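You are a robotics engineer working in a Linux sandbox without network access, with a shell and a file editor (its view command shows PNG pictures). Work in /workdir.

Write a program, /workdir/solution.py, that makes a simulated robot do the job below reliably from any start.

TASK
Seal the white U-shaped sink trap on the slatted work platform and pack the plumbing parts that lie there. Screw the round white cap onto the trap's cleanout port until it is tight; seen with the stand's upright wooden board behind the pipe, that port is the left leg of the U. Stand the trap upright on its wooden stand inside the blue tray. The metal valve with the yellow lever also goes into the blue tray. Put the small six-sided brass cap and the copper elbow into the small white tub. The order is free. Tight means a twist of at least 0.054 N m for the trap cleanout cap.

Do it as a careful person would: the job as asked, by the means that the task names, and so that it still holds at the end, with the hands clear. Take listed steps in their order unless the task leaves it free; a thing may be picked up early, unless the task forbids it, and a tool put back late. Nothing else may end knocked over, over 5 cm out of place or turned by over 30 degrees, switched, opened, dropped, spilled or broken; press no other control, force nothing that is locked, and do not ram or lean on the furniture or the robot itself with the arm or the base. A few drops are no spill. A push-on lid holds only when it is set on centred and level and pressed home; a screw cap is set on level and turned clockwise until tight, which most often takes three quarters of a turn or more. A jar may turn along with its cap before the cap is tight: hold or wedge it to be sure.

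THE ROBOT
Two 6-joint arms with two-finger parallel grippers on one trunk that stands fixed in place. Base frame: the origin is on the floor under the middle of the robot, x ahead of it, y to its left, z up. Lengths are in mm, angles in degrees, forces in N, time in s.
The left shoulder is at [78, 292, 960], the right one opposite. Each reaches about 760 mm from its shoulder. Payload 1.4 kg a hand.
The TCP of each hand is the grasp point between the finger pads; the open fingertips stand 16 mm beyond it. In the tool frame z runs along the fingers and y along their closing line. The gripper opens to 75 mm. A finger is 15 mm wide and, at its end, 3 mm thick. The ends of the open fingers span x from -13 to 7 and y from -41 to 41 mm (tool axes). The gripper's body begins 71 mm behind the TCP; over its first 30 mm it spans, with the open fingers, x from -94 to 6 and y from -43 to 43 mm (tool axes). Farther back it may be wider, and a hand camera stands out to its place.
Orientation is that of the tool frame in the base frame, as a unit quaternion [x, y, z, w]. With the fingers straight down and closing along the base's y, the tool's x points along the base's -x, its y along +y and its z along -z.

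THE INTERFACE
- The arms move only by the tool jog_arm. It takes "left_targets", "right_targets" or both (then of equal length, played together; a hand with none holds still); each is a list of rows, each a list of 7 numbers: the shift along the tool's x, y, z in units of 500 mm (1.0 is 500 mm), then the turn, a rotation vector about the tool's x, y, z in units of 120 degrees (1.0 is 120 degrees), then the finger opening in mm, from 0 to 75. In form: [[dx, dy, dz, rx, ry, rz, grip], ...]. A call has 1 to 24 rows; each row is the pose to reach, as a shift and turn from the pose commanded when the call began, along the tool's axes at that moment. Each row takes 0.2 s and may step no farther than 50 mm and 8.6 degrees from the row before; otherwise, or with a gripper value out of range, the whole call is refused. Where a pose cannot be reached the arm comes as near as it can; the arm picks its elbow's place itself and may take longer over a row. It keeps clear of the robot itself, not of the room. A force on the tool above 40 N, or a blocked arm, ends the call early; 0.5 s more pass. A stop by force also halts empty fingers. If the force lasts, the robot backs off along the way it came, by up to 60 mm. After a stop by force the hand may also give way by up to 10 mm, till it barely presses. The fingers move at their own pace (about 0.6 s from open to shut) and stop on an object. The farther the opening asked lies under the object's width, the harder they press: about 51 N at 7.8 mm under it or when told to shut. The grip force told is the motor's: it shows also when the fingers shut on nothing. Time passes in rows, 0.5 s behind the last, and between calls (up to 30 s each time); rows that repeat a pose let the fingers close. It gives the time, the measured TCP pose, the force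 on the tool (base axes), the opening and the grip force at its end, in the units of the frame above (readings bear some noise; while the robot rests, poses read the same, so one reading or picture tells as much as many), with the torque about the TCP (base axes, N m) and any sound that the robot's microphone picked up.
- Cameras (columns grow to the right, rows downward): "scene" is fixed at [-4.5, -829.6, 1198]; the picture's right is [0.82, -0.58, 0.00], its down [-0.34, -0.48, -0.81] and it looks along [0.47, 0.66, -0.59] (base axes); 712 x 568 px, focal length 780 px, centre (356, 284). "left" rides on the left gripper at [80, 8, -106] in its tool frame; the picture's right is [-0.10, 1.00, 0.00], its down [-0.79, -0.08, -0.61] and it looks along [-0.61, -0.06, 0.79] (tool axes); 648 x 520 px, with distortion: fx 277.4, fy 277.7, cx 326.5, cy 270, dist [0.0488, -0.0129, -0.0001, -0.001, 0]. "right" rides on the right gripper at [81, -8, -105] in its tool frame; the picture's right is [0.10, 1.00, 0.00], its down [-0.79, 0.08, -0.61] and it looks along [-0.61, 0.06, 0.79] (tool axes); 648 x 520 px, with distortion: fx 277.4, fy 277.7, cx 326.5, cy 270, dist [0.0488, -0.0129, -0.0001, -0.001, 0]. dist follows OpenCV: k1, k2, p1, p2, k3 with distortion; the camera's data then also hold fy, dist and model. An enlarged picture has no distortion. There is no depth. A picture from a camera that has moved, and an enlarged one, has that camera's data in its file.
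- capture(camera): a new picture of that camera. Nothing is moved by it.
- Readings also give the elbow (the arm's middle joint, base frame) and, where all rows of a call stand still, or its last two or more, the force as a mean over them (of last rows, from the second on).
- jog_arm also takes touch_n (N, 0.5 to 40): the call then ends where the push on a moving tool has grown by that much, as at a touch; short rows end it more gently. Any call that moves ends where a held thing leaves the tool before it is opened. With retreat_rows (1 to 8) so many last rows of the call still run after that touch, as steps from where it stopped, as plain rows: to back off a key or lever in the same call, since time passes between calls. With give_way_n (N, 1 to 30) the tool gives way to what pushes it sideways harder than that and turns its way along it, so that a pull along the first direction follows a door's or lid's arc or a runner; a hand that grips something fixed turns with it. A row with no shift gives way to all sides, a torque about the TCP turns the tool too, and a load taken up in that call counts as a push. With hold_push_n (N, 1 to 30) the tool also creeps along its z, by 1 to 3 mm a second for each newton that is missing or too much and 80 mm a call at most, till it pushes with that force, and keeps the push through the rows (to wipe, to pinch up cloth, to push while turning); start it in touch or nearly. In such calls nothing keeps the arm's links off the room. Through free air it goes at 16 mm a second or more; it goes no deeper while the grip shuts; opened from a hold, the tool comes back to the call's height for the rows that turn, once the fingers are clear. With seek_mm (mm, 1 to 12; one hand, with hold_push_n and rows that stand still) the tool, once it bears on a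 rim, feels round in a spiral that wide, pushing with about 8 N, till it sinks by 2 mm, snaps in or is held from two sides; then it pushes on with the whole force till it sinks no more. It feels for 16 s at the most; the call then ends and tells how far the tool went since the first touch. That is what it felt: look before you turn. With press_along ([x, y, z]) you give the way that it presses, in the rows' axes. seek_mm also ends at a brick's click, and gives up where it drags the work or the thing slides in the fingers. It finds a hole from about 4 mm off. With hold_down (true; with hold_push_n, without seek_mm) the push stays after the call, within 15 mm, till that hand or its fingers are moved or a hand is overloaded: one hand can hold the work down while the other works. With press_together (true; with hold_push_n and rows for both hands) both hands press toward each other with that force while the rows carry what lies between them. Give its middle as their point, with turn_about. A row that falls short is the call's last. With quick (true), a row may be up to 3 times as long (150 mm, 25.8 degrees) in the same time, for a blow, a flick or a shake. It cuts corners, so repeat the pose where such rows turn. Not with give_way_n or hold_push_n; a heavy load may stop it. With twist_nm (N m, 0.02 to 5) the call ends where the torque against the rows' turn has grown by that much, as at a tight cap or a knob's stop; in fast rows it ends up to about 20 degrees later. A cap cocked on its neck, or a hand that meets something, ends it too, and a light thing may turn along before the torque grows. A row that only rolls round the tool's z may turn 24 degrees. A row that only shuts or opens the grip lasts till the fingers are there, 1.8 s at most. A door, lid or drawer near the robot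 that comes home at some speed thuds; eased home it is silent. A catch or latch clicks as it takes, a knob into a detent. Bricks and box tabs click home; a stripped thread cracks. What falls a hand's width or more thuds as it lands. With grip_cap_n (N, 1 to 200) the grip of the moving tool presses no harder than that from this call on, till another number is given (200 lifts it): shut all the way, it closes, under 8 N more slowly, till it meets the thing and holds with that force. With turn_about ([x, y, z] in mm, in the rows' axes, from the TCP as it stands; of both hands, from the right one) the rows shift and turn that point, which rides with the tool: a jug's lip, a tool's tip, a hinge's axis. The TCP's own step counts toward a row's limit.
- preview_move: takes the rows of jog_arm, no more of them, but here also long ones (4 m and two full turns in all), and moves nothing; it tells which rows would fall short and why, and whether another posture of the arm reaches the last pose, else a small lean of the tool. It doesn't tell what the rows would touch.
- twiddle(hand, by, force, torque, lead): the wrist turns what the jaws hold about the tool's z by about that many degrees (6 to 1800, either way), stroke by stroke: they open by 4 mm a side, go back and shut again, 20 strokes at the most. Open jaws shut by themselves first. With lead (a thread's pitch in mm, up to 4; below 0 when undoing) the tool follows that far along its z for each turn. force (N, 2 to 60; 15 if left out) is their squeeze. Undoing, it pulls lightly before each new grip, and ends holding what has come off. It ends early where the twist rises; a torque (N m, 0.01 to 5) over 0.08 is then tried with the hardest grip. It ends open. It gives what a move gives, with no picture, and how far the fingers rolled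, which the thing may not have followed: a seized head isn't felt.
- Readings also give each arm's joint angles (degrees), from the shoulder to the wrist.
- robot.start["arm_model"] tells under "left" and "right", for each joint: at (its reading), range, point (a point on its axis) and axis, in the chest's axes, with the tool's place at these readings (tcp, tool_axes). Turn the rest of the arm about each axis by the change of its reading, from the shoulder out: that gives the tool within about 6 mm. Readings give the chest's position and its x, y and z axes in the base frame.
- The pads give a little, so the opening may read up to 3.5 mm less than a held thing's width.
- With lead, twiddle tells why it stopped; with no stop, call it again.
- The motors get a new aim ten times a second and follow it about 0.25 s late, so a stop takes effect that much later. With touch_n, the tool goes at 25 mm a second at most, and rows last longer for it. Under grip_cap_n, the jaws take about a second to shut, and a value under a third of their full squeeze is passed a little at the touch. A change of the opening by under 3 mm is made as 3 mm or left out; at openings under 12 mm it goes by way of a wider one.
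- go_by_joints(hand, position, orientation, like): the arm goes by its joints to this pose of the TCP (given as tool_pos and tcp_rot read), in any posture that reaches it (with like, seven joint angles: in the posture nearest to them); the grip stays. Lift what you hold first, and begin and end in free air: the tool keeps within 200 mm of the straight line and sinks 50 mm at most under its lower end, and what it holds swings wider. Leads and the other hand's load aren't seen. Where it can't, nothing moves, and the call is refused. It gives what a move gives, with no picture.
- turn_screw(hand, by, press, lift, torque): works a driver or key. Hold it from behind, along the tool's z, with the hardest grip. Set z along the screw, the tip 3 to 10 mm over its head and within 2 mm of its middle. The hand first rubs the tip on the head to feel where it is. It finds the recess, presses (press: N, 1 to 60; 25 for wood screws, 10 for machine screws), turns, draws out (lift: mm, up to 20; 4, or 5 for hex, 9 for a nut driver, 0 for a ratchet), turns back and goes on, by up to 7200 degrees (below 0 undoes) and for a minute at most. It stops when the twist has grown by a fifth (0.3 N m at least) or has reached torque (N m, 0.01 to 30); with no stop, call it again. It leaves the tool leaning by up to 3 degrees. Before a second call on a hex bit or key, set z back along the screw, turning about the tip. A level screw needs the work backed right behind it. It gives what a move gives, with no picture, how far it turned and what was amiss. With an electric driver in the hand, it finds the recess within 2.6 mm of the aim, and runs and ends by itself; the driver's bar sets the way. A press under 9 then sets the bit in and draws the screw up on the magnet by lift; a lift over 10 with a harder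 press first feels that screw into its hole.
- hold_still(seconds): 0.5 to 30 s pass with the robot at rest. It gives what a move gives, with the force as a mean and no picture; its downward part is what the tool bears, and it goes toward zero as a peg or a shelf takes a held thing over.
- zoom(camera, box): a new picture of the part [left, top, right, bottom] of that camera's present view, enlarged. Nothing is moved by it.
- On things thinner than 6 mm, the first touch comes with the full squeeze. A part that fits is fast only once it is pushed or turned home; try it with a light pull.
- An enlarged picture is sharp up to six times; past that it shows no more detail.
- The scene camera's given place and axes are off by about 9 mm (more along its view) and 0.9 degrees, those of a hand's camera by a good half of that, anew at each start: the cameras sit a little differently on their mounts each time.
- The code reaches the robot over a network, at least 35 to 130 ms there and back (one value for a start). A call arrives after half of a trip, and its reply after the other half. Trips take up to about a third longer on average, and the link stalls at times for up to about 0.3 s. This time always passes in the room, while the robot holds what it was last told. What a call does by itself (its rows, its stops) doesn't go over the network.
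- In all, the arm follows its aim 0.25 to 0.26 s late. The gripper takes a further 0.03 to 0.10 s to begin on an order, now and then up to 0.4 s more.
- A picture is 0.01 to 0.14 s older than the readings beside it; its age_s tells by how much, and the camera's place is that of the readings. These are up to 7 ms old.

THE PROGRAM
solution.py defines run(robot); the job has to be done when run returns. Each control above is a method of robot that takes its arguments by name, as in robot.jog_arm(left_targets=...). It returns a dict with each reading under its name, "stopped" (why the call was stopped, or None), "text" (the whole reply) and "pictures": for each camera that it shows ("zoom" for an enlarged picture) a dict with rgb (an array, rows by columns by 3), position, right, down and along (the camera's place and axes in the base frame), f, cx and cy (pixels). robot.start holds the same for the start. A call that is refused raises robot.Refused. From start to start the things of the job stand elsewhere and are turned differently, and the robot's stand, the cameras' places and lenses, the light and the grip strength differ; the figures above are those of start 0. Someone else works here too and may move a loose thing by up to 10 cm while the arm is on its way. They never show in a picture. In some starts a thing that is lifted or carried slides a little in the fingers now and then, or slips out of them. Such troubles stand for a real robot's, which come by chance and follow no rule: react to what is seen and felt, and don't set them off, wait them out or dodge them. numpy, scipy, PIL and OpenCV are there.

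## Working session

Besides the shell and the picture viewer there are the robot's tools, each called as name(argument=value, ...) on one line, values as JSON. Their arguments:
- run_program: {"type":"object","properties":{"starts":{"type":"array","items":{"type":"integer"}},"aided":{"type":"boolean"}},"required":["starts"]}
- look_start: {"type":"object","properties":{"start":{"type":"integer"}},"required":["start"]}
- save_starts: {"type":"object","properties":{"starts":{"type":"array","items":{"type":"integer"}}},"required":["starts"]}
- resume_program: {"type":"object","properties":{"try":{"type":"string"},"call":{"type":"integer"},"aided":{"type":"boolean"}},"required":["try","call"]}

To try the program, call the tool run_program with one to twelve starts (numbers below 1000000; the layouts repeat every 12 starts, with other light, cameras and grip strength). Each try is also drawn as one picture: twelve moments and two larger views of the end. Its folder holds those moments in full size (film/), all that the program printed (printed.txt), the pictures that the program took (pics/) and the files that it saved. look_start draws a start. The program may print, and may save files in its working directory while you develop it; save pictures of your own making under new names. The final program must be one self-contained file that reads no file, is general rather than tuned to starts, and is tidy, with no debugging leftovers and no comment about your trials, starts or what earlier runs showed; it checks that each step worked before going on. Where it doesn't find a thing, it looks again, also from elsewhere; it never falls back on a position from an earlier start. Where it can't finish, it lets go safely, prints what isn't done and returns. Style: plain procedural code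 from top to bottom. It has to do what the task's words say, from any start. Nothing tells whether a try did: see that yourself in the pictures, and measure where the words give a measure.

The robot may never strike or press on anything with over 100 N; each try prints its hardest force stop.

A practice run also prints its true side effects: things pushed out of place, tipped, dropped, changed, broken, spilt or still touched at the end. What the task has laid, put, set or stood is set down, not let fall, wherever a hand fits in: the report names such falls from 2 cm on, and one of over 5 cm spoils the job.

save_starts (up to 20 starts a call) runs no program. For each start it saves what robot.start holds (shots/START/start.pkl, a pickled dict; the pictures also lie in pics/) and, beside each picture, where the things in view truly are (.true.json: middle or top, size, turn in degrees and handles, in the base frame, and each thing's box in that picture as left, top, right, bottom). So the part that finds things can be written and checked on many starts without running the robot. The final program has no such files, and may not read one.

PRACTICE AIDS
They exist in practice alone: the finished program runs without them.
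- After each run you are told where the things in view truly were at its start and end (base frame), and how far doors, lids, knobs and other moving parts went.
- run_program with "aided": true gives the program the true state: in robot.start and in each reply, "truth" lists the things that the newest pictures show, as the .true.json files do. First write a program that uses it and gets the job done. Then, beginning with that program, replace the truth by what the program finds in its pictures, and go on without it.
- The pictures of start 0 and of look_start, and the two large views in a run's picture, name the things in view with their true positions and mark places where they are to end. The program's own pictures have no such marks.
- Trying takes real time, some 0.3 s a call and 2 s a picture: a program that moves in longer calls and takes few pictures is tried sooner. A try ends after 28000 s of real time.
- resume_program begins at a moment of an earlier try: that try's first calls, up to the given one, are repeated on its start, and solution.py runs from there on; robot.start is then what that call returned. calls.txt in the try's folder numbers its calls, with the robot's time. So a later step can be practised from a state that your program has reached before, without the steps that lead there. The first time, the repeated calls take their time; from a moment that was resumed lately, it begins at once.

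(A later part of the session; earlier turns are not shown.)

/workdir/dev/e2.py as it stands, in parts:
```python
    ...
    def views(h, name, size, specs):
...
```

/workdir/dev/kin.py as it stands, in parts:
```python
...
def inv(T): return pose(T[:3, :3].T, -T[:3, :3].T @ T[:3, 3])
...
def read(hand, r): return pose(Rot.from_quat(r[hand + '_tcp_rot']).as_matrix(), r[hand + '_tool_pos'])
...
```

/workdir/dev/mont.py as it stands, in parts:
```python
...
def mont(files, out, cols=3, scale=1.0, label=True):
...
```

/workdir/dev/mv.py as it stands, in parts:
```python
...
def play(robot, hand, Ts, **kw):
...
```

View /workdir/start0/pics/000_scene.png

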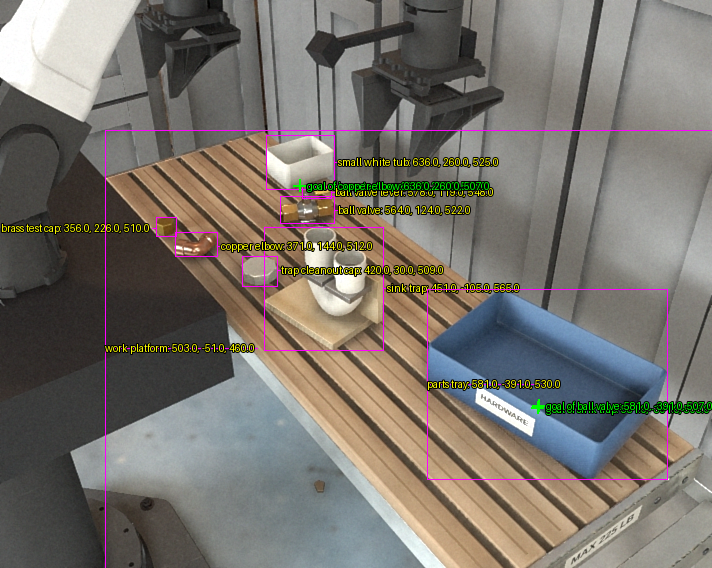

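```bash
cd /workdir; cat dev/mont.py; python3 dev/mont.py m.png 2 1.0 shots/0/pics/000_left.png shots/0/pics/000_right.png shots/7/pics/000_left.png shots/7/pics/000_right.png; cat dev/e2.py; cat dev/t8.py | head -60; ls runs; ls runs/003_start0/pics | head -60
```

```text
import sys
from PIL import Image, ImageDraw
def mont(files, out, cols=3, scale=1.0, label=True):
    ims=[Image.open(f).convert('RGB') if isinstance(f,str) else Image.fromarray(f) for f in files]
    w=int(max(i.width for i in ims)*scale); h=int(max(i.height for i in ims)*scale)
    rows=(len(ims)+cols-1)//cols
    W=Image.new('RGB',(w*min(cols,len(ims)),h*rows))
    for k,i in enumerate(ims):
        i=i.resize((int(i.width*scale),int(i.height*scale)),Image.LANCZOS)
        if label and isinstance(files[k],str): ImageDraw.Draw(i).text((3,3),'/'.join(files[k].split('/')[-3:]),fill=(255,255,0))
        W.paste(i,((k%cols)*w,(k//cols)*h))
    W.save(out)
if __name__=='__main__':
    mont(sys.argv[4:],sys.argv[1],int(sys.argv[2]),float(sys.argv[3]))
def zoomat(robot, hand, P, size, tag):
    p = snap(robot, hand, tag=tag)
    Q = (np.array(P) - p['position']) @ np.array([p['right'], p['down'], p['along']]).T
    u, v = Q[:2] / Q[2] * p['f'] + [p['cx'], p['cy']]; h = size / 2 * p['f'] / Q[2]
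    u = np.clip(u, 1.25 * h, 647 - 1.25 * h); v = np.clip(v, h, 519 - h)
    snap(robot, hand, [u - 1.25 * h, v - h, u + 1.25 * h, v + h], tag=tag + ' zoom')
def run(robot):
    tr = {t['name']: t for t in robot.start['truth'] if 'centre' in t}
    park = {h: down((250, 420 * SIDE[h], 830), 25 * SIDE[h]) for h in SIDE}
    for h in SIDE: sync(robot, h, park[h])
    def views(h, name, size, specs):
        P = np.array(tr[name]['centre'])
        for yaw, tilt, dist, ang in specs:
            T = down((0, 0, 0), yaw, tilt)
            T[:3, 3] = P - T[:3, :3] @ (np.array([80, 0, -106]) + dist * np.array([-np.sin(np.radians(ang)), 0, np.cos(np.radians(ang))]))
            if ik(h, T) is None or T[2, 3] < 600 or (T[2, 3] < 670 and np.linalg.norm(T[:2, 3] - tr['sink trap']['centre'][:2]) < 120): print('skip', name, yaw, tilt, T[:3, 3]); continue
            U = T.copy(); U[2, 3] = max(U[2, 3], 720)
            if ik(h, U) is not None: jmove(robot, h, U)
            jmove(robot, h, T); zoomat(robot, h, P, size, name)
            if ik(h, U) is not None: jmove(robot, h, U)
    views('right', 'sink trap', 200, [(0, 0, 260, 3), (90, 0, 260, 20), (11, 45, 290, 15), (101, 45, 260, 15), (-60, 10, 300, 22), (55, 40, 260, 20)])
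    views('right', 'parts tray', 260, [(0, 15, 280, 5)])
    jmove(robot, 'right', park['right'])
    views('left', 'sink trap', 200, [(-79, 45, 260, 20), (-120, 30, 260, 20)])
    views('left', 'ball valve', 110, [(-20, 10, 200, -5), (-109, 20, 220, 25), (-19, 45, 220, 18)])
    views('left', 'copper elbow', 90, [(0, 0, 200, 0)])
    views('left', 'small white tub', 140, [(0, 15, 220, 5)])
    jmove(robot, 'left', down((380, 30, 800), -40))
    jmove(robot, 'right', down((380, -130, 800), 70, 70))
    for yaw, g in ((-120, 75), (-75, 75), (-30, 75), (15, 75), (60, 75), (60, 30), (-120, 0)):
        GRIP['left'] = g
        jmove(robot, 'left', down((380, 30, 800), yaw)); grip(robot, 'left', g)
        snap(robot, 'left', tag='self'); zoomat(robot, 'right', (380, 30, 860), 220, 'gripper')
    pickle.dump(LOG, open('log.pkl', 'wb'))
from t3 import *
TRAP.update(bx1=62.5,wx0=-37,wx1=77.5,wy0=22.5,wy1=32.5,wz=84,cz0=67,cz1=75,lz0=90,rz0=95,lx=-7.5,rx=47.5,rz1=120,py=0,lr=21,rr=21,pr=19,cw=23,cy0=-22.5,li=18.8,ri=18.8)
BRASS.update(ph=30,r=14.5); TUB.update(a=49.5,b=39.5,r=6); TRAY.update(a=119.5,b=79.5,r=6)
CL={'sink trap':['plate','board','pipe','pipe','in','in','pipe','pipe','clamp','clamp'],'ball valve':['hex','hex','ball','ball','ball','lever'],'copper elbow':['copper']*7,'small white tub':['tub','tubin'],'parts tray':['tray','trayin'],'trap cleanout cap':['cap'],'brass test cap':['brass']}
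S={}; ends=[]; vis=[]
for s in range(20):
    tr=truth(s); pc=tr['work platform']['centre']; d=start(s)
    Vs=[];cl=[]
    for n in MODELS:
        for v,k in zip(MODELS[n][0](MODELS[n][1]),CL[n]): Vs.append(app(place(*tr[n]['centre'][:2],tr[n]['yaw']-90*('elbow' in n)),v)); cl.append(k)
    parts=[solid(v) for v in Vs]
    for h in SIDE:
        p=d['pictures'][h]; cam=camof(p); c1,xc,sc=coarse(p['rgb'],cam); c1['t']=c1['t']+[pc[0]-xc,0,0]
        c,hw,r,o,H=fit_platform(p['rgb'],c1,pc[0],pitch=48.33,yc=pc[1])
        im=prep(p['rgb'],0.6); e=edges(parts,c['t'],3); P,D=locate(Vs,e); ok=inview(c,P,im.shape,8)&(proj(c,P)[:,1]<235); P,D=P[ok],D[ok]
        uv,n=nrm(c,P,D); G=np.array([[0,y,0] for y in np.arange(-30,30,.25)]); q=proj(c,P[None]-G[:,None])
        c=moved(c,np.r_[G[np.minimum(np.linalg.norm(sample(im,q+n)-sample(im,q-n),axis=-1),30).mean(1).argmax()],0,0,0])
        lab=np.full(im.shape[:2],255,np.uint8)
        X,Y=np.meshgrid(pc[0]+(np.arange(-3,4)[:,None]*48.33+np.arange(-15,15.1,1)).ravel(),pc[1]+np.arange(-495,495,1.)); W=np.c_[X.ravel(),Y.ravel(),np.full(X.size,500)]
        W=W[inview(c,W,im.shape)]; u=proj(c,W).round().astype(int); lab[u[:,1],u[:,0]]=200
        for k in sorted(range(len(Vs)),key=lambda k:Vs[k][:,2].max()):
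            if ((Vs[k]-c['t'])@c['R'][:,2]).min()>30: cv2.fillConvexPoly(lab,cv2.convexHull(proj(c,Vs[k]).round().astype(np.int32)),k)
        lab[232:]=255
        lg=np.log(im+4); F=np.stack([lg[...,0]-lg[...,1],lg[...,2]-lg[...,1],lg[...,1]],-1); wood=np.median(F[lab==200],0)
        for k in np.unique(lab):
            m=cv2.erode((lab==k).astype(np.uint8),np.ones((3,3),np.uint8))>0
            if k<255 and m.sum()>5: S.setdefault('wood' if k==200 else cl[k],[]).append((F[m]-wood)[np.random.randint(m.sum(),size=200)])
        S.setdefault('woodabs',[]).append(wood[None])
        w=warm(p['rgb'])
        for sg in (-1,1):
            ys=np.arange(485,525,.5); W=np.stack(np.broadcast_arrays(pc[0]+(np.arange(-3,4)[:,None]*48.33+np.arange(-12,13,4)).ravel()[:,None],pc[1]+sg*ys[None],500.),-1)
            ok=(inview(c,W,im.shape)&(proj(c,W)[...,1]<232)).all(1)
            if ok.sum()>10:
                pr=np.median(sample(w,proj(c,W[ok])),0); ends.append((sg,ys[2:-2][(pr[:-4]-pr[4:]).argmax()]))
        if s in (1,4,9) : vis.append(np.hstack([p['rgb'][:340],np.clip(128+(F-wood)[:340]*[350,200,120],0,255).astype(np.uint8)]))
for k,v in S.items():
    v=np.vstack(v); print(f'{k:8s}',*[np.percentile(v[:,i],[3,15,50,85,97]) for i in range(3)])
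ends=np.array(ends); print([np.percentile(ends[ends[:,0]==s,1],[10,50,90]) for s in (-1,1)])
save('m.png',np.vstack([vis[0],vis[2],vis[5]]))
L=[l['r'] for l in pickle.load(open('runs/003_start0/log.pkl','rb')) if 'r' in l][3:9]
for r in L: print(r['right_joint angles'],r['right_tool_pos'],r['right_tcp_rot'])
002_start0
003_start0
003_start3
004_start0
005_start4
000_left.json
000_left.png
000_right.json
000_right.png
000_scene.json
000_scene.png
005_left.json
005_left.png
007_left.json
007_left.png
009_left.json
009_left.png
012_left.json
012_left.png
014_left.json
014_left.png
017_left.json
017_left.png
019_left.json
019_left.png
022_left.json
022_left.png
024_left.json
024_left.png
027_left.json
027_left.png
029_left.json
029_left.png
032_left.json
032_left.png
034_left.json
034_left.png
037_left.json
037_left.png
040_left.json
040_left.png
042_left.json
042_left.png
046_left.json
046_left.png
048_left.json
048_left.png
050_left.json
050_left.png
055_right.json
055_right.png
058_right.json
058_right.png
060_right.json
060_right.png
063_right.json
063_right.png
065_right.json
065_right.png
068_right.json
068_right.png
070_right.json
070_right.png
072_right.json
072_right.png
```

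View /workdir/m.png

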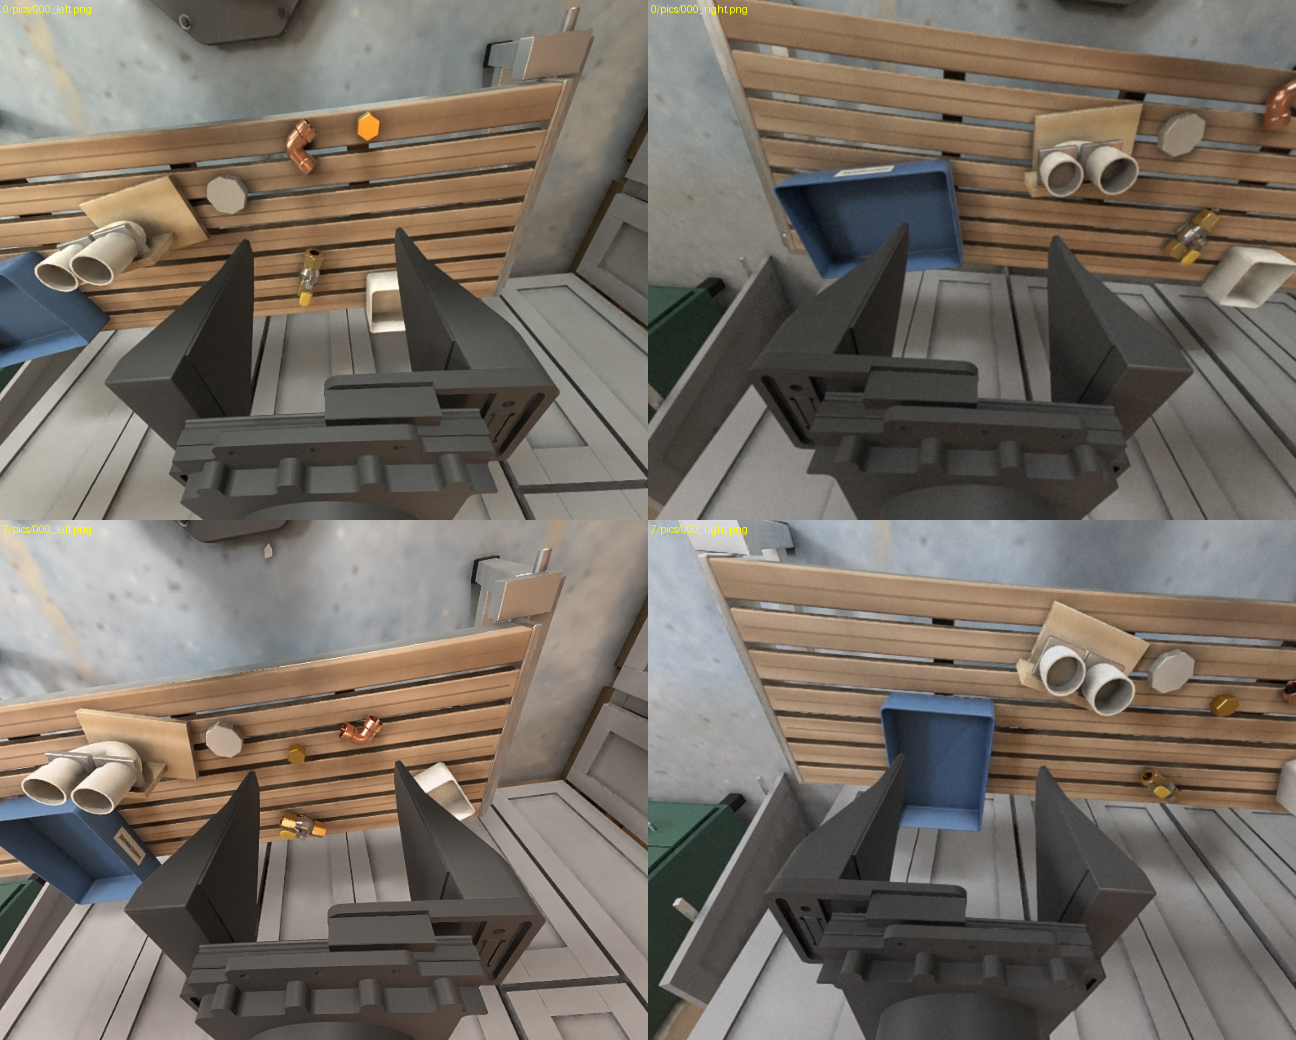

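```bash
mkdir -p /workdir/src; cd /workdir; df -h . | tail -1; cat > src/a_geometry.py <<'EOF'
"""Cap the sink trap and pack the plumbing parts.

Poses are 4x4 matrices in the platform's frame: the origin is in the middle of its
top, x runs across the slats away from the robot, z is up. Units are mm and degrees.
Every hand picture is matched to the slats, which corrects the arm's own readings.
"""
import cv2
import numpy as np
from numpy.linalg import inv, norm
from scipy.spatial import ConvexHull
from scipy.spatial.transform import Rotation

SIDE = {"left": 1, "right": -1}
ARMS = {}    # hand -> calibration and present state
THINGS = {}  # name -> pose where it was last seen


class Trouble(Exception):
    """A step did not work."""


# ---------------------------------------------------------------- geometry

def shift(x, y, z):
    offset = np.stack(np.broadcast_arrays(x, y, z), -1)
    pose = np.tile(np.eye(4), offset.shape[:-1] + (1, 1))
    pose[..., :3, 3] = offset
    return pose


def turn(axis, degrees):
    angle = np.radians(degrees)
    i, j = ("xyz".index(axis) + 1) % 3, ("xyz".index(axis) + 2) % 3
    pose = np.tile(np.eye(4), np.shape(angle) + (1, 1))
    pose[..., i, i] = pose[..., j, j] = np.cos(angle)
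    pose[..., j, i], pose[..., i, j] = np.sin(angle), -np.sin(angle)
    return pose


def motion(vector):
    """Pose of a shift and a rotation vector."""
    vector = np.asarray(vector, float)
    pose = shift(vector[..., 0], vector[..., 1], vector[..., 2])
    pose[..., :3, :3] = Rotation.from_rotvec(vector[..., 3:6], degrees=True).as_matrix()
    return pose


def between(first, second):
    """Shift and rotation vector from one pose to another, in the axes of the first."""
    step = inv(first) @ second
    spin = Rotation.from_matrix(step[..., :3, :3]).as_rotvec(degrees=True)
    return np.concatenate([step[..., :3, 3], spin], -1)


def apply(pose, points):
    return points @ np.swapaxes(pose[..., :3, :3], -1, -2) + pose[..., None, :3, 3]


def grid(*axes):
    """All combinations of the given values, one flat array for each axis."""
    return [values.ravel() for values in np.meshgrid(*axes, indexing="ij")]


def unit(vectors):
    return vectors / np.maximum(norm(vectors, axis=-1, keepdims=True), 1e-9)


def ramp(value, low, high):
    return np.clip((value - low) / (high - low), 0, 1)


# ---------------------------------------------------------------- shapes

def box(x, y, z):
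    return np.stack(grid(x, y, z), -1).astype(float)


def prism(sides, radius, z, x=0, phase=0):
    angle, height = grid(np.radians(phase + 360 * np.arange(sides) / sides), z)
    return np.stack([x + radius * np.cos(angle), radius * np.sin(angle), height], -1)


def rounded_box(half_x, half_y, radius, z):
    corners = prism(16, radius, z, phase=11.25)
    return corners + np.sign(corners) * [half_x - radius, half_y - radius, 0]


def laid(points, z):
    """An upright shape laid along x with its axis at height z."""
    return points[:, [2, 0, 1]] + [0, 0, z]


def bend(radius, bore, angles):
    """Convex pieces of a pipe that curves round the z axis."""
    ring = prism(16, bore, [0], x=radius)[:, [0, 2, 1]]
    rings = apply(turn("z", angles), ring)
    return [np.vstack(pair) for pair in zip(rings, rings[1:])]


def inside(planes, points, margin):
    return (points @ planes[:, :3].T + planes[:, 3] < margin).all(-1)


def make_shape(parts, spacing, **facts):
    """Edge samples and bounding planes of a list of (convex part, colour)."""
    hulls = [ConvexHull(corners) for corners, _ in parts]
    planes = [np.unique(hull.equations.round(4), axis=0) for hull in hulls]
    points, directions, faces, joined = [], [], [], []
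    for hull, (corners, colour) in zip(hulls, parts):
        first = len(points)
        for face, corner in zip(*grid(range(len(hull.simplices)), range(3))):
            pair = hull.equations[[face, hull.neighbors[face, corner]]]
            if face < hull.neighbors[face, corner] and pair[0, :3] @ pair[1, :3] < 0.9999:
                start, end = corners[np.delete(hull.simplices[face], corner)]
                count = max(1, round(norm(end - start) / spacing))
                points += [start + (end - start) * (k + 0.5) / count for k in range(count)]
                directions += [unit(end - start)] * count
                faces += [pair] * count
        seams = np.zeros(len(points) - first, bool)
        for other, (other_corners, other_colour) in zip(planes, parts):
            if other_corners is not corners and other_colour == colour:
                seams |= inside(other, np.array(points[first:]), 0.2)
        joined += list(seams)
    keep = ~np.array(joined)
    return dict(parts=parts, planes=planes, points=np.array(points)[keep],
                directions=np.array(directions)[keep], faces=np.array(faces)[keep], **facts)


def hidden(shape, eye, points):
    """Which points lie behind a part of the shape, seen from the eye."""
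    behind = np.zeros(len(points), bool)
    for planes in shape["planes"]:
        near = points @ planes[:, :3].T + planes[:, 3] + 0.4
        far = planes[:, :3] @ eye + planes[:, 3] + 0.4
        crossing = near / np.where(abs(near - far) < 1e-9, 1e-9, near - far)
        enter = np.where(near > far, crossing, 0).max(1).clip(0)
        behind |= enter < np.where(near <= far, crossing, 1).min(1)
    return behind


def outline(shape, eye):
    """Points and directions of the silhouette and the sharp edges seen from the eye."""
    faces = shape["faces"]
    facing = faces[..., :3] @ eye + faces[..., 3] > 0
    sharp = (faces[:, 0, :3] * faces[:, 1, :3]).sum(-1) < 0.45
    chosen = np.flatnonzero((facing[:, 0] != facing[:, 1]) | (facing.all(1) & sharp))
    chosen = chosen[~hidden(shape, eye, shape["points"][chosen])]
    return shape["points"][chosen], shape["directions"][chosen]


def container_shape(half_x, half_y, height, wall, colour, spacing):
    parts = [(rounded_box(half_x, half_y, 6, (0, height)), colour),
             (rounded_box(half_x - wall, half_y - wall, 3, (height - 0.2, height + 0.05)), "hollow")]
    return make_shape(parts, spacing, colour=colour, band=(3, height - 3), repeat=180,
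                      room=(half_x - wall, half_y - wall))


def trap_shape():
    parts = [(box((-77.5, 62.5), (-50, 50), (0, 10)), "wood"),
             (box((-37, 77.5), (22.5, 32.5), (10, 84)), "wood")]
    for x, socket in ((PORT_X, (90, PORT_Z)), (47.5, (95, 120))):
        parts += [(prism(24, 21, socket, x), "white"),
                  (prism(24, 18.8, (socket[1] - 0.2, socket[1] + 0.05), x), "hollow"),
                  (prism(16, 19, (57, socket[0]), x), "white"),
                  (box((x - 23, x + 23), (-22.5, 22.5), (67, 75)), "clamp")]
    for piece in bend(27.5, 19, np.arange(180, 361, 30)):
        parts.append((piece[:, [0, 2, 1]] + [20, 0, 57], "white"))
    return make_shape(parts, 4, colour="white", band=(96, 118), repeat=360)


def valve_shape():
    ball = np.vstack([prism(16, 17.5 * np.sqrt(1 - k * k), [23.5 * k]) for k in np.linspace(-0.75, 0.75, 7)])
    parts = [(laid(prism(6, 15.7, (17.5 * end, 42.5 * end), phase=30), 17.8), "yellow") for end in (-1, 1)]
    parts += [(laid(ball, 17.8), "steel"), (prism(12, 8, (30, 46)), "steel"), (prism(6, 5.8, (46, 52)), "steel"),
              (rounded_box(14, 8.6, 4, (48, 53)) + [28, 0, 0], "yellow")]
    return make_shape(parts, 2.5, colour="yellow", band=(14, 26), repeat=360)


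def elbow_shape():
    socket = laid(prism(16, 12.5, (-24, -11.2)), 12.5) + [0, 11.2, 0]
    neck = laid(prism(16, 11.9, (-11.2, -3.8)), 12.5) + [0, 11.2, 0]
    pieces = [socket, socket[:, [1, 0, 2]], neck, neck[:, [1, 0, 2]]]
    pieces += [piece + [-3.8, -3.8, 12.5] for piece in bend(15, 11.9, np.arange(0, 91, 30))]
    return make_shape([(piece, "copper") for piece in pieces], 2.5, colour="copper", band=(10, 15), repeat=360)


PORT_X, PORT_Z = -7.5, 130  # mouth of the cleanout port on the trap
CAP_HEIGHT = 18
SHAPES = {
    "tray": container_shape(119.5, 79.5, 60, 4, "blue", 6),
    "tub": container_shape(49.5, 39.5, 50, 3, "white", 4),
    "trap": trap_shape(),
    "valve": valve_shape(),
    "elbow": elbow_shape(),
    "white cap": make_shape([(prism(8, 27, (0, CAP_HEIGHT)), "white")], 2.5, colour="white", band=(2, 16), repeat=45),
    "brass cap": make_shape([(prism(6, 14.7, (0, 20), phase=30), "yellow")], 2, colour="yellow", band=(2, 18),
                            repeat=60),
}
SLAT_PITCH, SLAT_HALF, PLATFORM_HALF = 48.33, 19, (165, 500)

# One finger in the tool's axes, y counted from its pad.
FINGER_OUTLINE = np.array([[7.7, 21.9, -51.5], [7, 6.4, -12.9], [6.5, 1.9, 14.6], [4.6, 0, 16], [-5.7, 0, 15.9],
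                           [-18.1, -0.2, 0.6], [-32, 0.7, -15.5], [-49.2, 1.6, -36.4]])
FINGER = [np.vstack([box((-5.7, 6.5), (0, 2), [16]), box((-30, 7), (0, 6.4), [-13])]),
          np.vstack([box((-30, 7), (0, 6.4), [-13]), box((-62, 8), (0, 22), [-51]), box((-72, 8), (0, 23), [-62])]),
          box((-94, 8), (0, 23), (-71, -62))]


def gripper_parts(opening):
    fingers = [(part + [0, opening / 2, 0]) * [1, side, 1] for part in FINGER for side in (-1, 1)]
    return fingers + [box((-94, 10), (-43, 43), (-115, -66))]


# ---------------------------------------------------------------- kinematics

JOINT_LOW = np.array([-110, -86, 17, -86.5, -86, -116.5])
JOINT_HIGH = np.array([110, 116, 168, 86.5, 86, 116.5])

# An arm's calibration: pose of its base, joint offsets, sag under gravity, and present play.
CALIBRATION_GUESS = np.r_[np.zeros(12), 0, 0, 0, 0.8, 0.3, 0, np.zeros(6)]
CALIBRATION_SPREAD = np.r_[40, 100, 15, 1.2, 1.2, 2.5, 0.1, 2, 2, 2.5, 2, 2, 0.01, 0.5, 0.5, 0.5, 0.3, 0.01,
                           0.05, 0.12, 0.15, 0.25, 0.25, 0.3]


def chain(joints):
    """Pose of the TCP relative to the arm's base."""
    yaw, shoulder, elbow, pitch, swing, roll = np.moveaxis(joints, -1, 0)
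    return (turn("z", yaw) @ shift(20, 0, 0) @ turn("y", shoulder - 90) @ shift(264, 0, 0) @ turn("y", elbow)
            @ shift(245, 0, 60) @ turn("y", pitch) @ shift(74, 0, 0) @ turn("z", swing) @ turn("y", 90)
            @ turn("z", roll) @ shift(44, 0, 166.3))


def unchain(pose):
    """Joint angles for a pose relative to the arm's base; NaN beyond the arm's length."""
    wrist = pose @ [-44, 0, -166.3, 1]
    yaw = np.degrees(np.arctan2(wrist[..., 1], wrist[..., 0]))
    axes = turn("z", -yaw) @ pose
    swing = np.arcsin(np.clip(axes[..., 1, 2], -1, 1))
    dip = np.arctan2(-axes[..., 2, 2], axes[..., 0, 2])
    roll = np.arctan2(axes[..., 1, 0], axes[..., 1, 1])
    out = np.hypot(wrist[..., 0], wrist[..., 1]) - 20 - 74 * np.cos(dip)
    up = wrist[..., 2] + 74 * np.sin(dip)
    forearm = np.hypot(245, 60)
    cosine = (out ** 2 + up ** 2 - 264 ** 2 - forearm ** 2) / (2 * 264 * forearm)
    fold = np.arccos(np.where(abs(cosine) <= 1, cosine, np.nan))
    rise = np.arctan2(up, out) + np.arctan2(forearm * np.sin(fold), 264 + forearm * cosine)
    elbow = fold + np.arctan2(60, 245)
    return np.degrees(np.stack([np.radians(yaw), np.pi / 2 - rise, elbow, dip + rise - elbow, swing, roll], -1))


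def joint_error(joints, calibration):
    """True joint angles less the read ones."""
    _, shoulder, elbow, pitch, swing, _ = np.moveaxis(np.radians(joints), -1, 0)
    load = np.sin(np.stack([0 * swing, shoulder, shoulder + elbow, shoulder + elbow + pitch, -swing, 0 * swing], -1))
    return calibration[..., 6:12] + calibration[..., 12:18] * load + calibration[..., 18:]


def true_pose(joints, calibration):
    return motion(calibration[..., :6]) @ chain(joints + joint_error(joints, calibration))


def tool_pose(hand):
    return true_pose(ARMS[hand]["joints"], ARMS[hand]["calibration"])


def joints_for(hand, pose):
    """The readings at which the TCP truly has this pose."""
    calibration = ARMS[hand]["calibration"]
    joints = unchain(inv(motion(calibration[:6])) @ pose)
    return joints - joint_error(joints - joint_error(joints, calibration), calibration)


def slack(joints):
    """Degrees left to the nearest joint limit; negative where the pose cannot be reached."""
    return np.nan_to_num(np.minimum(joints - JOINT_LOW, JOINT_HIGH - joints).min(-1), nan=-99)


def pointing(position, yaw, tilt=0):
    """Tool pose with the fingers down, their tips swung out toward yaw by tilt."""
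    return shift(*position) @ turn("z", yaw) @ turn("y", 180 - np.asarray(tilt, float))

EOF
cat > src/b_vision.py <<'EOF'

# ---------------------------------------------------------------- pictures

def sample(image, pixels):
    flat = pixels.reshape(-1, 2).astype(np.float32)
    table = np.zeros((len(flat) // 512 + 1, 512, 2), np.float32)
    table.reshape(-1, 2)[:len(flat)] = flat
    values = cv2.remap(image, table, None, cv2.INTER_LINEAR).reshape(-1, *image.shape[2:])
    return values[:len(flat)].reshape(pixels.shape[:-1] + image.shape[2:])


def project(view, pose, points):
    """Pixels of points whose frame has this pose in the camera's axes."""
    local = apply(pose, points)
    return local[..., :2] / np.maximum(local[..., 2:], 5) * view["focal"] + view["centre"]


def paint(image, view, pose, parts, value, rim=0):
    """Fill the silhouettes of convex parts."""
    for corners in parts:
        if apply(pose, corners)[:, 2].min() > 5:
            hull = cv2.convexHull(project(view, pose, corners).round().astype(np.int32))
            cv2.fillConvexPoly(image, hull, value)
            if rim:
                cv2.polylines(image, [hull], True, value, 2 * rim)


def make_view(picture):
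    """The undistorted picture with the images that edges are sought in."""
    focal = np.array([picture["f"], picture.get("fy", picture["f"])])
    centre = np.array([picture["cx"], picture["cy"]])
    lens = np.array([[focal[0], 0, centre[0]], [0, focal[1], centre[1]], [0, 0, 1]])
    distortion = np.array(picture.get("dist", np.zeros(5)), float)
    rgb = np.asarray(picture["rgb"], np.float32)
    valid = cv2.undistort(np.ones(rgb.shape[:2], np.float32), lens, distortion)
    rgb = cv2.GaussianBlur(cv2.undistort(rgb, lens, distortion), (0, 0), 0.6)
    warmth = rgb[..., 0] - 0.7 * rgb[..., 2]
    return dict(focal=focal, centre=centre, tone=np.log(rgb + 4), dark=-np.log(rgb.mean(2) + 10),
                warmth=warmth / max(np.percentile(warmth, 90), 10),
                clear=cv2.erode(valid, np.ones((7, 7), np.uint8), borderValue=0).round())


def contrast(image, pixels, normals, gap=0.8):
    """Step across an edge: signed in a grey image, its size in a colour image."""
    step = sample(image, pixels - gap * normals) - sample(image, pixels + gap * normals)
    return step if image.ndim == 2 else norm(step, axis=-1)


def edge_pixels(view, pose, points, directions):
    pixels = project(view, pose, points)
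    along = unit(project(view, pose, points + 0.1 * directions) - pixels)
    return pixels, along[..., ::-1] * [-1, 1]


def nearest_edges(image, pixels, normals, reach, faint):
    """How far along each normal the picture's edge lies, and whether there is one."""
    steps = np.linspace(-1, 1, 25)
    strength = contrast(image, pixels[:, None] + (reach[:, None] * steps)[..., None] * normals[:, None],
                        normals[:, None])
    rows = np.arange(len(pixels))
    peak = (strength[:, 1:-1] >= strength[:, :-2]) & (strength[:, 1:-1] > strength[:, 2:])
    merit = np.minimum(strength, 3 * faint + 0.2 * strength) * np.exp(-steps ** 2)
    best = np.where(peak, merit[:, 1:-1], -9).argmax(1) + 1
    before, top, after = (strength[rows, best + k] for k in (-1, 0, 1))
    fine = np.clip(0.5 * (before - after) / np.minimum(before - 2 * top + after, -1e-6), -1, 1)
    return reach * (steps[best] + fine / 12), peak.any(1) & (top > faint)


def fit_edges(view, image, faint, model, placing, state, prior, reaches, noise):
    """Adjust a state till the model's edges lie on the picture's.

    placing(state) is the model's pose in the camera's axes, model(pose) its edges, and prior the
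    expected state with its information matrix. Returns the state, its information, and the offset
    in pixels of each edge point in view (9 where no edge is found).
    """
    expected, information = prior
    known, offsets = information, np.zeros(0)
    for reach in reaches:
        pose = placing(state)
        points, directions = model(pose)
        pixels, normals = edge_pixels(view, pose, points, directions)
        seen = sample(view["clear"], pixels) > 0.99
        if seen.sum() < 8:
            return state, information, np.zeros(0)
        points, pixels, normals = points[seen], pixels[seen], normals[seen]
        reach = np.clip(reach * view["focal"][0] / apply(pose, points)[:, 2], 2.5, 24)
        offsets, found = nearest_edges(image, pixels, normals, reach, faint)
        targets = pixels + offsets[:, None] * normals
        for _ in range(3):
            probes = state + np.vstack([0 * state, 1e-3 * np.eye(len(state))])
            misses = ((project(view, placing(probes), points) - targets) * normals).sum(-1)
            slopes = (misses[1:] - misses[0]) / 1e-3
            weighted = slopes * found / (noise * (1 + (misses[0] / (0.35 * reach)) ** 2)) ** 2
            known = weighted @ slopes.T + information
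            state = state - np.linalg.solve(known, weighted @ misses[0] + information @ (state - expected))
        offsets = np.where(found, abs(misses[0]), 9)
    return state, known, offsets


def prior_of(expected, spread):
    return np.asarray(expected, float), np.diag(1 / np.square(spread))


# ---------------------------------------------------------------- calibration

def finger_edges(opening):
    points, directions = [], []
    for side in (-1, 1):
        corners = ((FINGER_OUTLINE + [0, opening / 2, 0]) * [1, side, 1])[::side]
        for start, end in zip(corners, corners[1:]):
            for share in np.linspace(0.15, 0.85, int(norm(end - start) / 3) + 1):
                points.append(start + share * (end - start))
                directions.append(unit(end - start))
    return np.array(points), np.array(directions)


def calibrate_mount(hand, view):
    """Find where the camera sits on the gripper from the outline of the open fingers."""
    arm = ARMS[hand]
    edges = finger_edges(arm["opening"])
    shifts = np.stack(grid(*[np.arange(-18, 18.1, 1.5)] * 3, [0], [0], [0]), -1)

    def placing(state):
        return motion(state) @ inv(arm["mount"])

    normals = edge_pixels(view, placing(np.zeros(6)), *edges)[1]
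    merit = np.clip(contrast(view["dark"], project(view, placing(shifts), edges[0]), normals, 2.5), -0.5, 0.5)
    state, _, offsets = fit_edges(view, view["dark"], 0.1, lambda pose: edges, placing, shifts[merit.mean(1).argmax()],
                                  prior_of(np.zeros(6), [6, 6, 6, 0.35, 0.35, 0.35]), (2, 1.5, 1, 1), 0.7)
    if (offsets < 0.7).sum() < 0.6 * len(edges[0]):
        raise Trouble(f"the {hand} fingers are not recognised in their picture")
    arm["mount"] = inv(placing(state))


def slat_edges():
    """Edges of the slats, directed so that the wood lies on one side: (long sides, ends)."""
    slat, side, y = grid(np.arange(-3, 4) * SLAT_PITCH, (-1, 1), np.arange(-492, 493, 8))
    sides = np.stack([slat + side * SLAT_HALF, y, 0 * y - 1], -1), np.outer(side, [0, 1, 0])
    slat, x, end = grid(np.arange(-3, 4) * SLAT_PITCH, np.arange(-12, 13, 4), (-1, 1))
    ends = np.stack([slat + x, end * PLATFORM_HALF[1], 0 * x], -1), np.outer(end, [-1, 0, 0])
    return sides, ends


def search_platform(view, camera):
    """Rough camera pose over the slats, for a camera known to some degrees and a platform somewhere ahead."""
    slopes = np.stack([cv2.Sobel(view["warmth"], cv2.CV_32F, *order) for order in ((1, 0), (0, 1))], -1)
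    size = norm(slopes, axis=-1) * view["clear"]
    rows, columns = np.nonzero(size > np.percentile(size, 90))
    pixels, across = np.stack([columns, rows], -1)[::4], unit(slopes[rows, columns])[::4]
    rays, beside, ahead = (np.c_[(p - view["centre"]) / view["focal"], np.ones(len(p))] @ camera[:3, :3].T
                           for p in (pixels, pixels + across[:, ::-1] * [-1, 1], pixels + across))
    planes = unit(np.cross(rays, beside))
    useful = (abs(planes[:, 1]) < 0.2) & (unit(rays)[:, 2] < -0.3)
    rays, rising = rays[useful], np.sign(((ahead - rays) * planes).sum(-1) * planes[:, 0])[useful]
    slat, side = grid(np.arange(-3, 4) * SLAT_PITCH, (-1, 1))
    comb = np.exp(-0.5 * ((np.arange(-200, 201, 2)[:, None] - slat - side * SLAT_HALF) / 2.5) ** 2) @ -side
    tilts = np.arange(-7, 7.1, 1.75)
    best = -np.inf, camera
    for spin in motion(np.stack(grid([0], [0], [0], tilts, tilts, np.arange(-7, 7.1, 0.875)), -1)):
        x = camera[0, 3] - camera[2, 3] * (rays @ spin[0, :3]) / (rays @ spin[2, :3])
        votes = np.correlate(np.bincount(np.clip(x / 2 + 176.5, 0, 352).astype(int), rising, 353)[1:-1], comb)
        if votes.max() > best[0]:
            place = camera[:3, 3] - [2 * votes.argmax() - 150, 0, 0]
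            best = votes.max(), shift(*place) @ spin @ shift(*-camera[:3, 3]) @ camera
    return best[1]


def align(hand, view):
    """Match the picture to the slats, update the arm's calibration and set the view's camera pose."""
    arm = ARMS[hand]
    sides, ends = slat_edges()
    both = [np.vstack(pair) for pair in zip(sides, ends)]
    expected, doubt = arm["calibration"].copy(), arm["doubt"].copy()
    expected[18:] = doubt[18:] = doubt[:, 18:] = 0
    doubt[18:, 18:] = np.diag(CALIBRATION_SPREAD[18:] ** 2)
    doubt[:3, :3] += np.eye(3) * 0.1

    def placing(state):
        return inv(true_pose(arm["joints"], state) @ arm["mount"])

    def fit(edges, state, reaches):
        return fit_edges(view, view["warmth"], 0.08, lambda pose: edges, placing, state, (expected, inv(doubt)),
                         reaches, 3)

    def agrees(offsets):
        return (offsets < 1).sum() > max(60, 0.3 * len(offsets))

    state, known, offsets = fit(both, expected, (14, 8, 4, 3)) if arm["aligned"] else (None, None, np.zeros(0))
    if not agrees(offsets):
        state, camera = expected.copy(), inv(placing(expected))
        correction = search_platform(view, camera) @ inv(camera)
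        state[:6] = between(np.eye(4), correction @ motion(state[:6]))
        state = fit(sides, state, (14, 8, 4))[0]
        slides = np.arange(-200, 200.0) if not arm["aligned"] else np.zeros(1)
        pixels, normals = edge_pixels(view, placing(state) @ shift(0, -slides, 0), *ends)
        merit = np.clip(contrast(view["warmth"], pixels, normals, 2), -0.5, 0.5) * sample(view["clear"], pixels)
        state[1] += slides[merit.sum(1).argmax()]
        state, known, offsets = fit(both, state, (8, 4, 3, 3))
    view["aligned"] = agrees(offsets)
    if view["aligned"]:
        arm.update(calibration=state, doubt=inv(known), aligned=True)
    view["camera"] = tool_pose(hand) @ arm["mount"]


# ---------------------------------------------------------------- finding things

def add_colours(view):
    """How much each pixel looks like each material (-1 to 1), judged against the platform's wood."""
    slat, x, y = grid(np.arange(-3, 4) * SLAT_PITCH, (-10, 0, 10), np.arange(-490, 491, 4))
    pixels = project(view, inv(view["camera"]), np.stack([slat + x, y, 0 * y], -1))
    wood = sample(view["tone"], pixels[sample(view["clear"], pixels) > 0.99])
    tone = view["tone"]
    if len(wood):
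        order = np.argsort(wood[:, 0] - wood[:, 2])
        tone = tone - np.median(wood[order[len(order) // 4:]], axis=0)
    red, green, blue = cv2.split(cv2.GaussianBlur(tone, (0, 0), 0.8))
    red, blue = red - green, blue - green
    cool = (blue - red) / 2
    view["colours"] = {name: 2 * likeness - 1 for name, likeness in dict(
        white=ramp(cool, 0.03, 0.08) * ramp(cool, 0.33, 0.26) * ramp(green, -1.1, -0.7),
        blue=ramp(cool, 0.22, 0.34) * ramp(green, -2, -1.6),
        yellow=ramp(-blue - red, 0.04, 0.16) * ramp(-blue, 0.06, 0.16),
        copper=ramp(red + 0.4 * blue, 0.03, 0.09) * ramp(green, -1.6, -1.1)).items()}


def corners_of(name):
    return [corners for corners, _ in SHAPES[name]["parts"]]


def candidates(view, name, count):
    """Upright poses on the platform at which the picture has the thing's colour and footprint."""
    shape, cell = SHAPES[name], 5 if name == "tray" else 2.5
    xs, ys = (np.arange(-half - 150, half + 150, cell) for half in PLATFORM_HALF)
    evidence = view["colours"][shape["colour"]] * view["clear"]
    layers = [sample(evidence, project(view, inv(view["camera"]), np.stack(grid(xs, ys, [z]), -1)))
              for z in shape["band"]]
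    column = np.min(layers, axis=0).reshape(len(xs), len(ys))
    parts = [corners for corners, colour in shape["parts"] if colour == shape["colour"]
             and corners[:, 2].min() <= shape["band"][0] and corners[:, 2].max() >= shape["band"][1]]
    half = int(norm(np.vstack(parts)[:, :2], axis=1).max() / cell) + 6
    yaws = np.arange(0, shape["repeat"], 7.5 if shape["repeat"] < 360 else 15)
    merits = []
    for yaw in yaws:
        foot = np.zeros((2 * half + 1, 2 * half + 1), np.float32)
        for corners in parts:
            cells = apply(turn("z", yaw), corners)[:, 1::-1] / cell + half
            cv2.fillConvexPoly(foot, cv2.convexHull(cells.round().astype(np.int32)), 1)
        core = cv2.erode(foot, cv2.getStructuringElement(cv2.MORPH_CROSS, (3, 3)))
        ring = cv2.dilate(foot, cv2.getStructuringElement(cv2.MORPH_ELLIPSE, (9, 9))) - foot
        merits.append(cv2.filter2D(column, -1, core / core.sum() - 0.8 * ring / ring.sum()))
    merits = np.array(merits) * np.outer(abs(xs) < PLATFORM_HALF[0], abs(ys) < PLATFORM_HALF[1])
    poses = []
    while len(poses) < count and merits.max() > 0.35:
        k, i, j = np.unravel_index(merits.argmax(), merits.shape)
        poses.append(shift(xs[i], ys[j], 0) @ turn("z", yaws[k]))
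        alike = abs((yaws - yaws[k] + shape["repeat"] / 2) % shape["repeat"] - shape["repeat"] / 2)
        merits[alike <= shape["repeat"] / 8, max(i - 6, 0):i + 7, max(j - 6, 0):j + 7] = 0
    return poses


def fit_thing(view, name, pose, spread, reaches, frame=None):
    """Fit a thing's pose, letting it move by about spread in the given frame (its own by default).

    Returns the pose, how well the picture bears it out (0 to 1), and the share of it that is in view.
    """
    shape = SHAPES[name]
    frame = pose if frame is None else frame

    def placing(state):
        return inv(view["camera"]) @ frame @ motion(state) @ inv(frame) @ pose

    def model(local):
        return outline(shape, inv(local)[:3, 3])

    state, _, offsets = fit_edges(view, view["tone"], 0.07, model, placing, np.zeros(6),
                                  prior_of(np.zeros(6), spread), reaches, 1.5)
    local = placing(state)
    area = np.zeros_like(view["clear"])
    for corners, colour in sorted(shape["parts"], key=lambda part: -norm(apply(local, part[0]).mean(0))):
        if colour != "hollow":
            paint(area, view, local, [corners], int(colour == shape["colour"]))
    area = area * view["clear"] > 0
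    if len(offsets) == 0 or not area.any():
        return pose, 0, 0
    colour = (1 + view["colours"][shape["colour"]][area].mean()) / 2
    score = ramp(offsets, 1.6, 0.6).mean() * ramp(colour, 0.1, 0.6)
    return view["camera"] @ local, score, len(offsets) / len(model(local)[0])

EOF
cat > dev/load.py <<'EOF'
import glob, pickle, json, sys, time
for f in sorted(glob.glob('/workdir/src/[a-z]_*.py')): exec(compile(open(f).read(), f, 'exec'))
np.set_printoptions(precision=2, suppress=True, linewidth=200)
TN = {'tray': 'parts tray', 'tub': 'small white tub', 'trap': 'sink trap', 'valve': 'ball valve', 'elbow': 'copper elbow', 'white cap': 'trap cleanout cap', 'brass cap': 'brass test cap'}
def start(s): return pickle.load(open(f'/workdir/shots/{s}/start.pkl', 'rb'))
def truth(s):
    seen = {}
    for c in ('scene', 'left', 'right'):
        for t in json.load(open(f'/workdir/shots/{s}/pics/000_{c}.true.json'))['things']:
            if 'centre' in t and 'size' in t: seen.setdefault(t['name'], t)
    pc = seen['work platform']['centre']
    return {n: shift(seen[t]['centre'][0] - pc[0], seen[t]['centre'][1] - pc[1], 0) @ turn('z', seen[t]['yaw'] - 90 * (n == 'elbow')) for n, t in TN.items() if t in seen}, pc
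def rgbof(view): return np.clip(np.exp(view['tone']) - 4, 0, 255).astype(np.uint8)
def overlay(view, things, s=1.0, slats=False, mask=True):
    im = rgbof(view).astype(np.float32)
    if mask: im[..., 0] += 40 * (view['clear'] < 0.5)
    im = cv2.resize(np.clip(im, 0, 255).astype(np.uint8), None, fx=s, fy=s, interpolation=cv2.INTER_CUBIC)
    L = [(inv(view['camera']) @ T, outline(SHAPES[n], (inv(T) @ view['camera'])[:3, 3])[0], (255, 0, 0)) for n, T in things]
    if slats: L += [(inv(view['camera']), e[0], (0, 255, 0)) for e in slat_edges()]
    for T, P, col in L:
        for u, v in (project(view, T, P) + .5) * s - .5:
            if abs(u) < 5000 and abs(v) < 5000: cv2.circle(im, (int(u * 16), int(v * 16)), 8, col, -1, cv2.LINE_AA, 4)
    return im
sys.path.insert(0, '/workdir/dev')
from mont import mont
EOF
cat > src/c_arm.py <<'EOF'

# ---------------------------------------------------------------- moving the arms

FRICTION_LAG = np.array([0.17, 0.8, 0.3, 0.3, 0.3, 0.3])  # first guess of how far each joint trails
PLATFORM_GUESS = np.array([500, 0, 500])                   # in the base frame, where the search begins


def arm_base(hand):
    return shift(60, 300 * SIDE[hand], 960)


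def read_arms(reply):
    for hand, side in SIDE.items():
        angles = reply[hand + "_joint angles"]
        joints = np.array([-side * angles[0], angles[1], angles[3], angles[4],
                           side * (angles[5] - 90), -side * angles[6]])
        pose = chain(joints)
        pose[:3, 3] = reply[hand + "_tool_pos"] - arm_base(hand)[:3, 3]
        finer = unchain(pose)
        ARMS[hand].update(joints=finer if abs(finer - joints).max() < 0.3 else joints,
                          opening=reply[hand + "_opening"], squeeze=reply[hand + "_finger_force"])


def set_up(start):
    THINGS.clear()
    for hand in SIDE:
        calibration = CALIBRATION_GUESS.copy()
        calibration[:3] = arm_base(hand)[:3, 3] - PLATFORM_GUESS
        ARMS[hand] = dict(calibration=calibration, doubt=np.diag(CALIBRATION_SPREAD ** 2), aligned=False, grip=75,
                          command=None, heading=np.ones(6, int), lag=np.outer([-1, 1], FRICTION_LAG), held=None)
    read_arms(start)
    for hand, arm in ARMS.items():
        picture = start["pictures"][hand]
        camera = shift(*picture["position"])
        axes = np.array([picture["right"], picture["down"], picture["along"]], float).T
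        camera[:3, :3] = Rotation.from_matrix(axes).as_matrix()
        arm["mount"] = inv(arm_base(hand) @ chain(arm["joints"])) @ camera
EOF
cat > dev/v1.py <<'EOF'
exec(open('/workdir/dev/load.py').read())
ims=[]; views=[]
for s in range(20):
    d=start(s); set_up(d); tr,pc=truth(s)
    for h in SIDE:
        t0=time.time(); v=make_view(d['pictures'][h]); m0=ARMS[h]['mount']
        try: calibrate_mount(h,v)
        except Trouble as e: print(e)
        t1=time.time()
        paint(v['clear'],v,inv(ARMS[h]['mount']),gripper_parts(75),0,3)
        align(h,v); t2=time.time(); add_colours(v)
        print(s,h,v['aligned'],between(m0,ARMS[h]['mount']).round(1),(ARMS[h]['calibration'][:3]+[pc[0],pc[1],500]-arm_base(h)[:3,3]).round(),f'{t1-t0:.1f} {t2-t1:.1f}')
        views.append((s,h,v))
        if s in (1,11): ims.append(overlay(v,tr.items(),1,True))
mont(ims,'m.png',2); pickle.dump(views,open('/tmp/views.pkl','wb'))
EOF
python3 dev/v1.py
```

```text
/dev/vda        252G  1.7G   80G   3% /
0 left True [ 1.4  1.5  0.2 -0.3  0.3 -0.4] [12.  4.  0.] 0.2 0.1
0 right True [-2.4  6.6 -0.3  0.1 -0.  -0.1] [15. 22.  5.] 0.1 0.2
1 left True [-6.8 -7.1 -1.9 -0.3  0.1 -0.1] [-12. -10.  -6.] 0.1 0.2
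1 right True [-0.3 -1.2  0.4  0.1 -0.1 -0. ] [-10.  -4.  -8.] 0.1 0.2
2 left True [-0.  -5.7  1.2  0.1  0.2  0. ] [-2.  0. -3.] 0.1 0.2
2 right True [ 2.6  5.9 -0.9  0.3  0.  -0.2] [-19.  -0. -10.] 0.1 0.2
3 left True [ 3.2  1.8  6.3  0.4  0.3 -0.1] [-8.  1. -8.] 0.1 0.1
3 right True [-2.6 -3.6  1.4  0.4  0.5  0.1] [-8. -7. -9.] 0.2 0.1
4 left True [-2.8  1.7  3.2 -0.2  0.2  0.2] [-3.  8. -6.] 0.1 0.1
4 right True [-0.7 -1.2 -0.9  0.1 -0.2 -0.3] [-6.  2. -4.] 0.1 0.1
5 left True [  2.9   2.7 -11.7   0.1   0.2  -0.1] [ 8. 10. -0.] 0.1 0.1
5 right True [-1.6  3.1 -3.4  0.1 -0.  -0.1] [-3. -2. -5.] 0.1 0.1
6 left True [-5.9 -3.9 15.5 -0.   0.1  0.1] [-13.  -6.  -7.] 0.1 0.1
6 right True [-2.5  1.4 14.1 -0.1  0.2  0.5] [-7. -7. -5.] 0.1 0.1
7 left True [ 1.6 -1.8 -5.7  0.4  0.1 -0.4] [ 5.  1. -0.] 0.1 0.1
7 right True [  0.9   1.  -10.4   0.    0.2  -0. ] [-8. 13. -6.] 0.2 0.1
8 left True [ 5.9  0.3  9.4 -0.3  0.4 -0.2] [-19.  -2. -12.] 0.1 0.2
8 right True [ 1.1 -3.7 -9.2  0.1  0.1 -0.3] [-1.  3. -2.] 0.1 0.2
9 left True [-3.2  2.2  4.3  0.3  0.1  0.2] [ 1. -1. -2.] 0.1 0.1
9 right True [-1.8 -2.   3.4  0.2  0.1  0.1] [-8.  1. -5.] 0.1 0.1
10 left True [ 1.7 -3.8 -8.  -0.1  0.4 -0.2] [  5. -11.   4.] 0.1 0.1
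10 right True [ 3.  -2.1 10.1  0.3 -0.2 -0.1] [-13.  13.  -4.] 0.1 0.1
11 left True [-1.9 -4.3  5.9 -0.1 -0.4 -0.7] [13.  1.  6.] 0.1 0.1
11 right True [ 7.8 -3.9  8.  -0.2  0.3  0.2] [-2. 10.  0.] 0.2 0.2
12 left True [2.5 1.7 1.4 0.2 0.2 0.1] [20.  4.  7.] 0.1 0.1
12 right True [ 2.8  5.   8.1  0.2  0.1 -0.1] [13.  2.  4.] 0.1 0.1
13 left True [ 2.7  5.9  6.5 -0.   0.4  0.6] [-7. -6. -5.] 0.1 0.1
13 right True [-4.5  4.1  2.4  0.   0.1  0.1] [-2. -0. -2.] 0.1 0.1
14 left True [ 1.4 -3.3 -9.5 -0.1  0.1  0. ] [ 0. -0. -1.] 0.1 0.1
14 right True [ 0.3 -6.5 -1.   0.  -0.1 -0.1] [-18.   1. -11.] 0.1 0.2
15 left True [ 4.4  3.3 25.4  0.   0.4  0.5] [ 0. -1. -0.] 0.1 0.1
15 right True [  4.6   0.7 -13.3   0.    0.1  -0.3] [-7. -7. -8.] 0.1 0.1
16 left True [ 4.9  0.1 10.3 -0.3  0.5  0.4] [ 1.  9. -4.] 0.1 0.1
16 right True [-4.9  0.8  0.9 -0.2  0.   0.1] [-4. -0. -4.] 0.1 0.2
17 left True [-0.4  5.9 13.3 -0.3  0.1  0.3] [ 5. 10. -2.] 0.1 0.1
17 right True [ 0.1  0.8 13.1  0.1  0.1 -0.1] [-4. -2. -5.] 0.1 0.1
18 left True [ -0.8  -1.1 -13.    0.3   0.2  -0.2] [-16.  -4.  -9.] 0.1 0.1
18 right True [-2.6  1.  10.   0.1  0.3  0. ] [-6. -9. -6.] 0.1 0.1
19 left True [-6.1  1.5 -2.3  0.1 -0.1  0. ] [ 4.  4. -2.] 0.1 0.2
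19 right True [-1.9  0.8 -5.9  0.4  0.   0. ] [-11.   8.  -8.] 0.1 0.1
```

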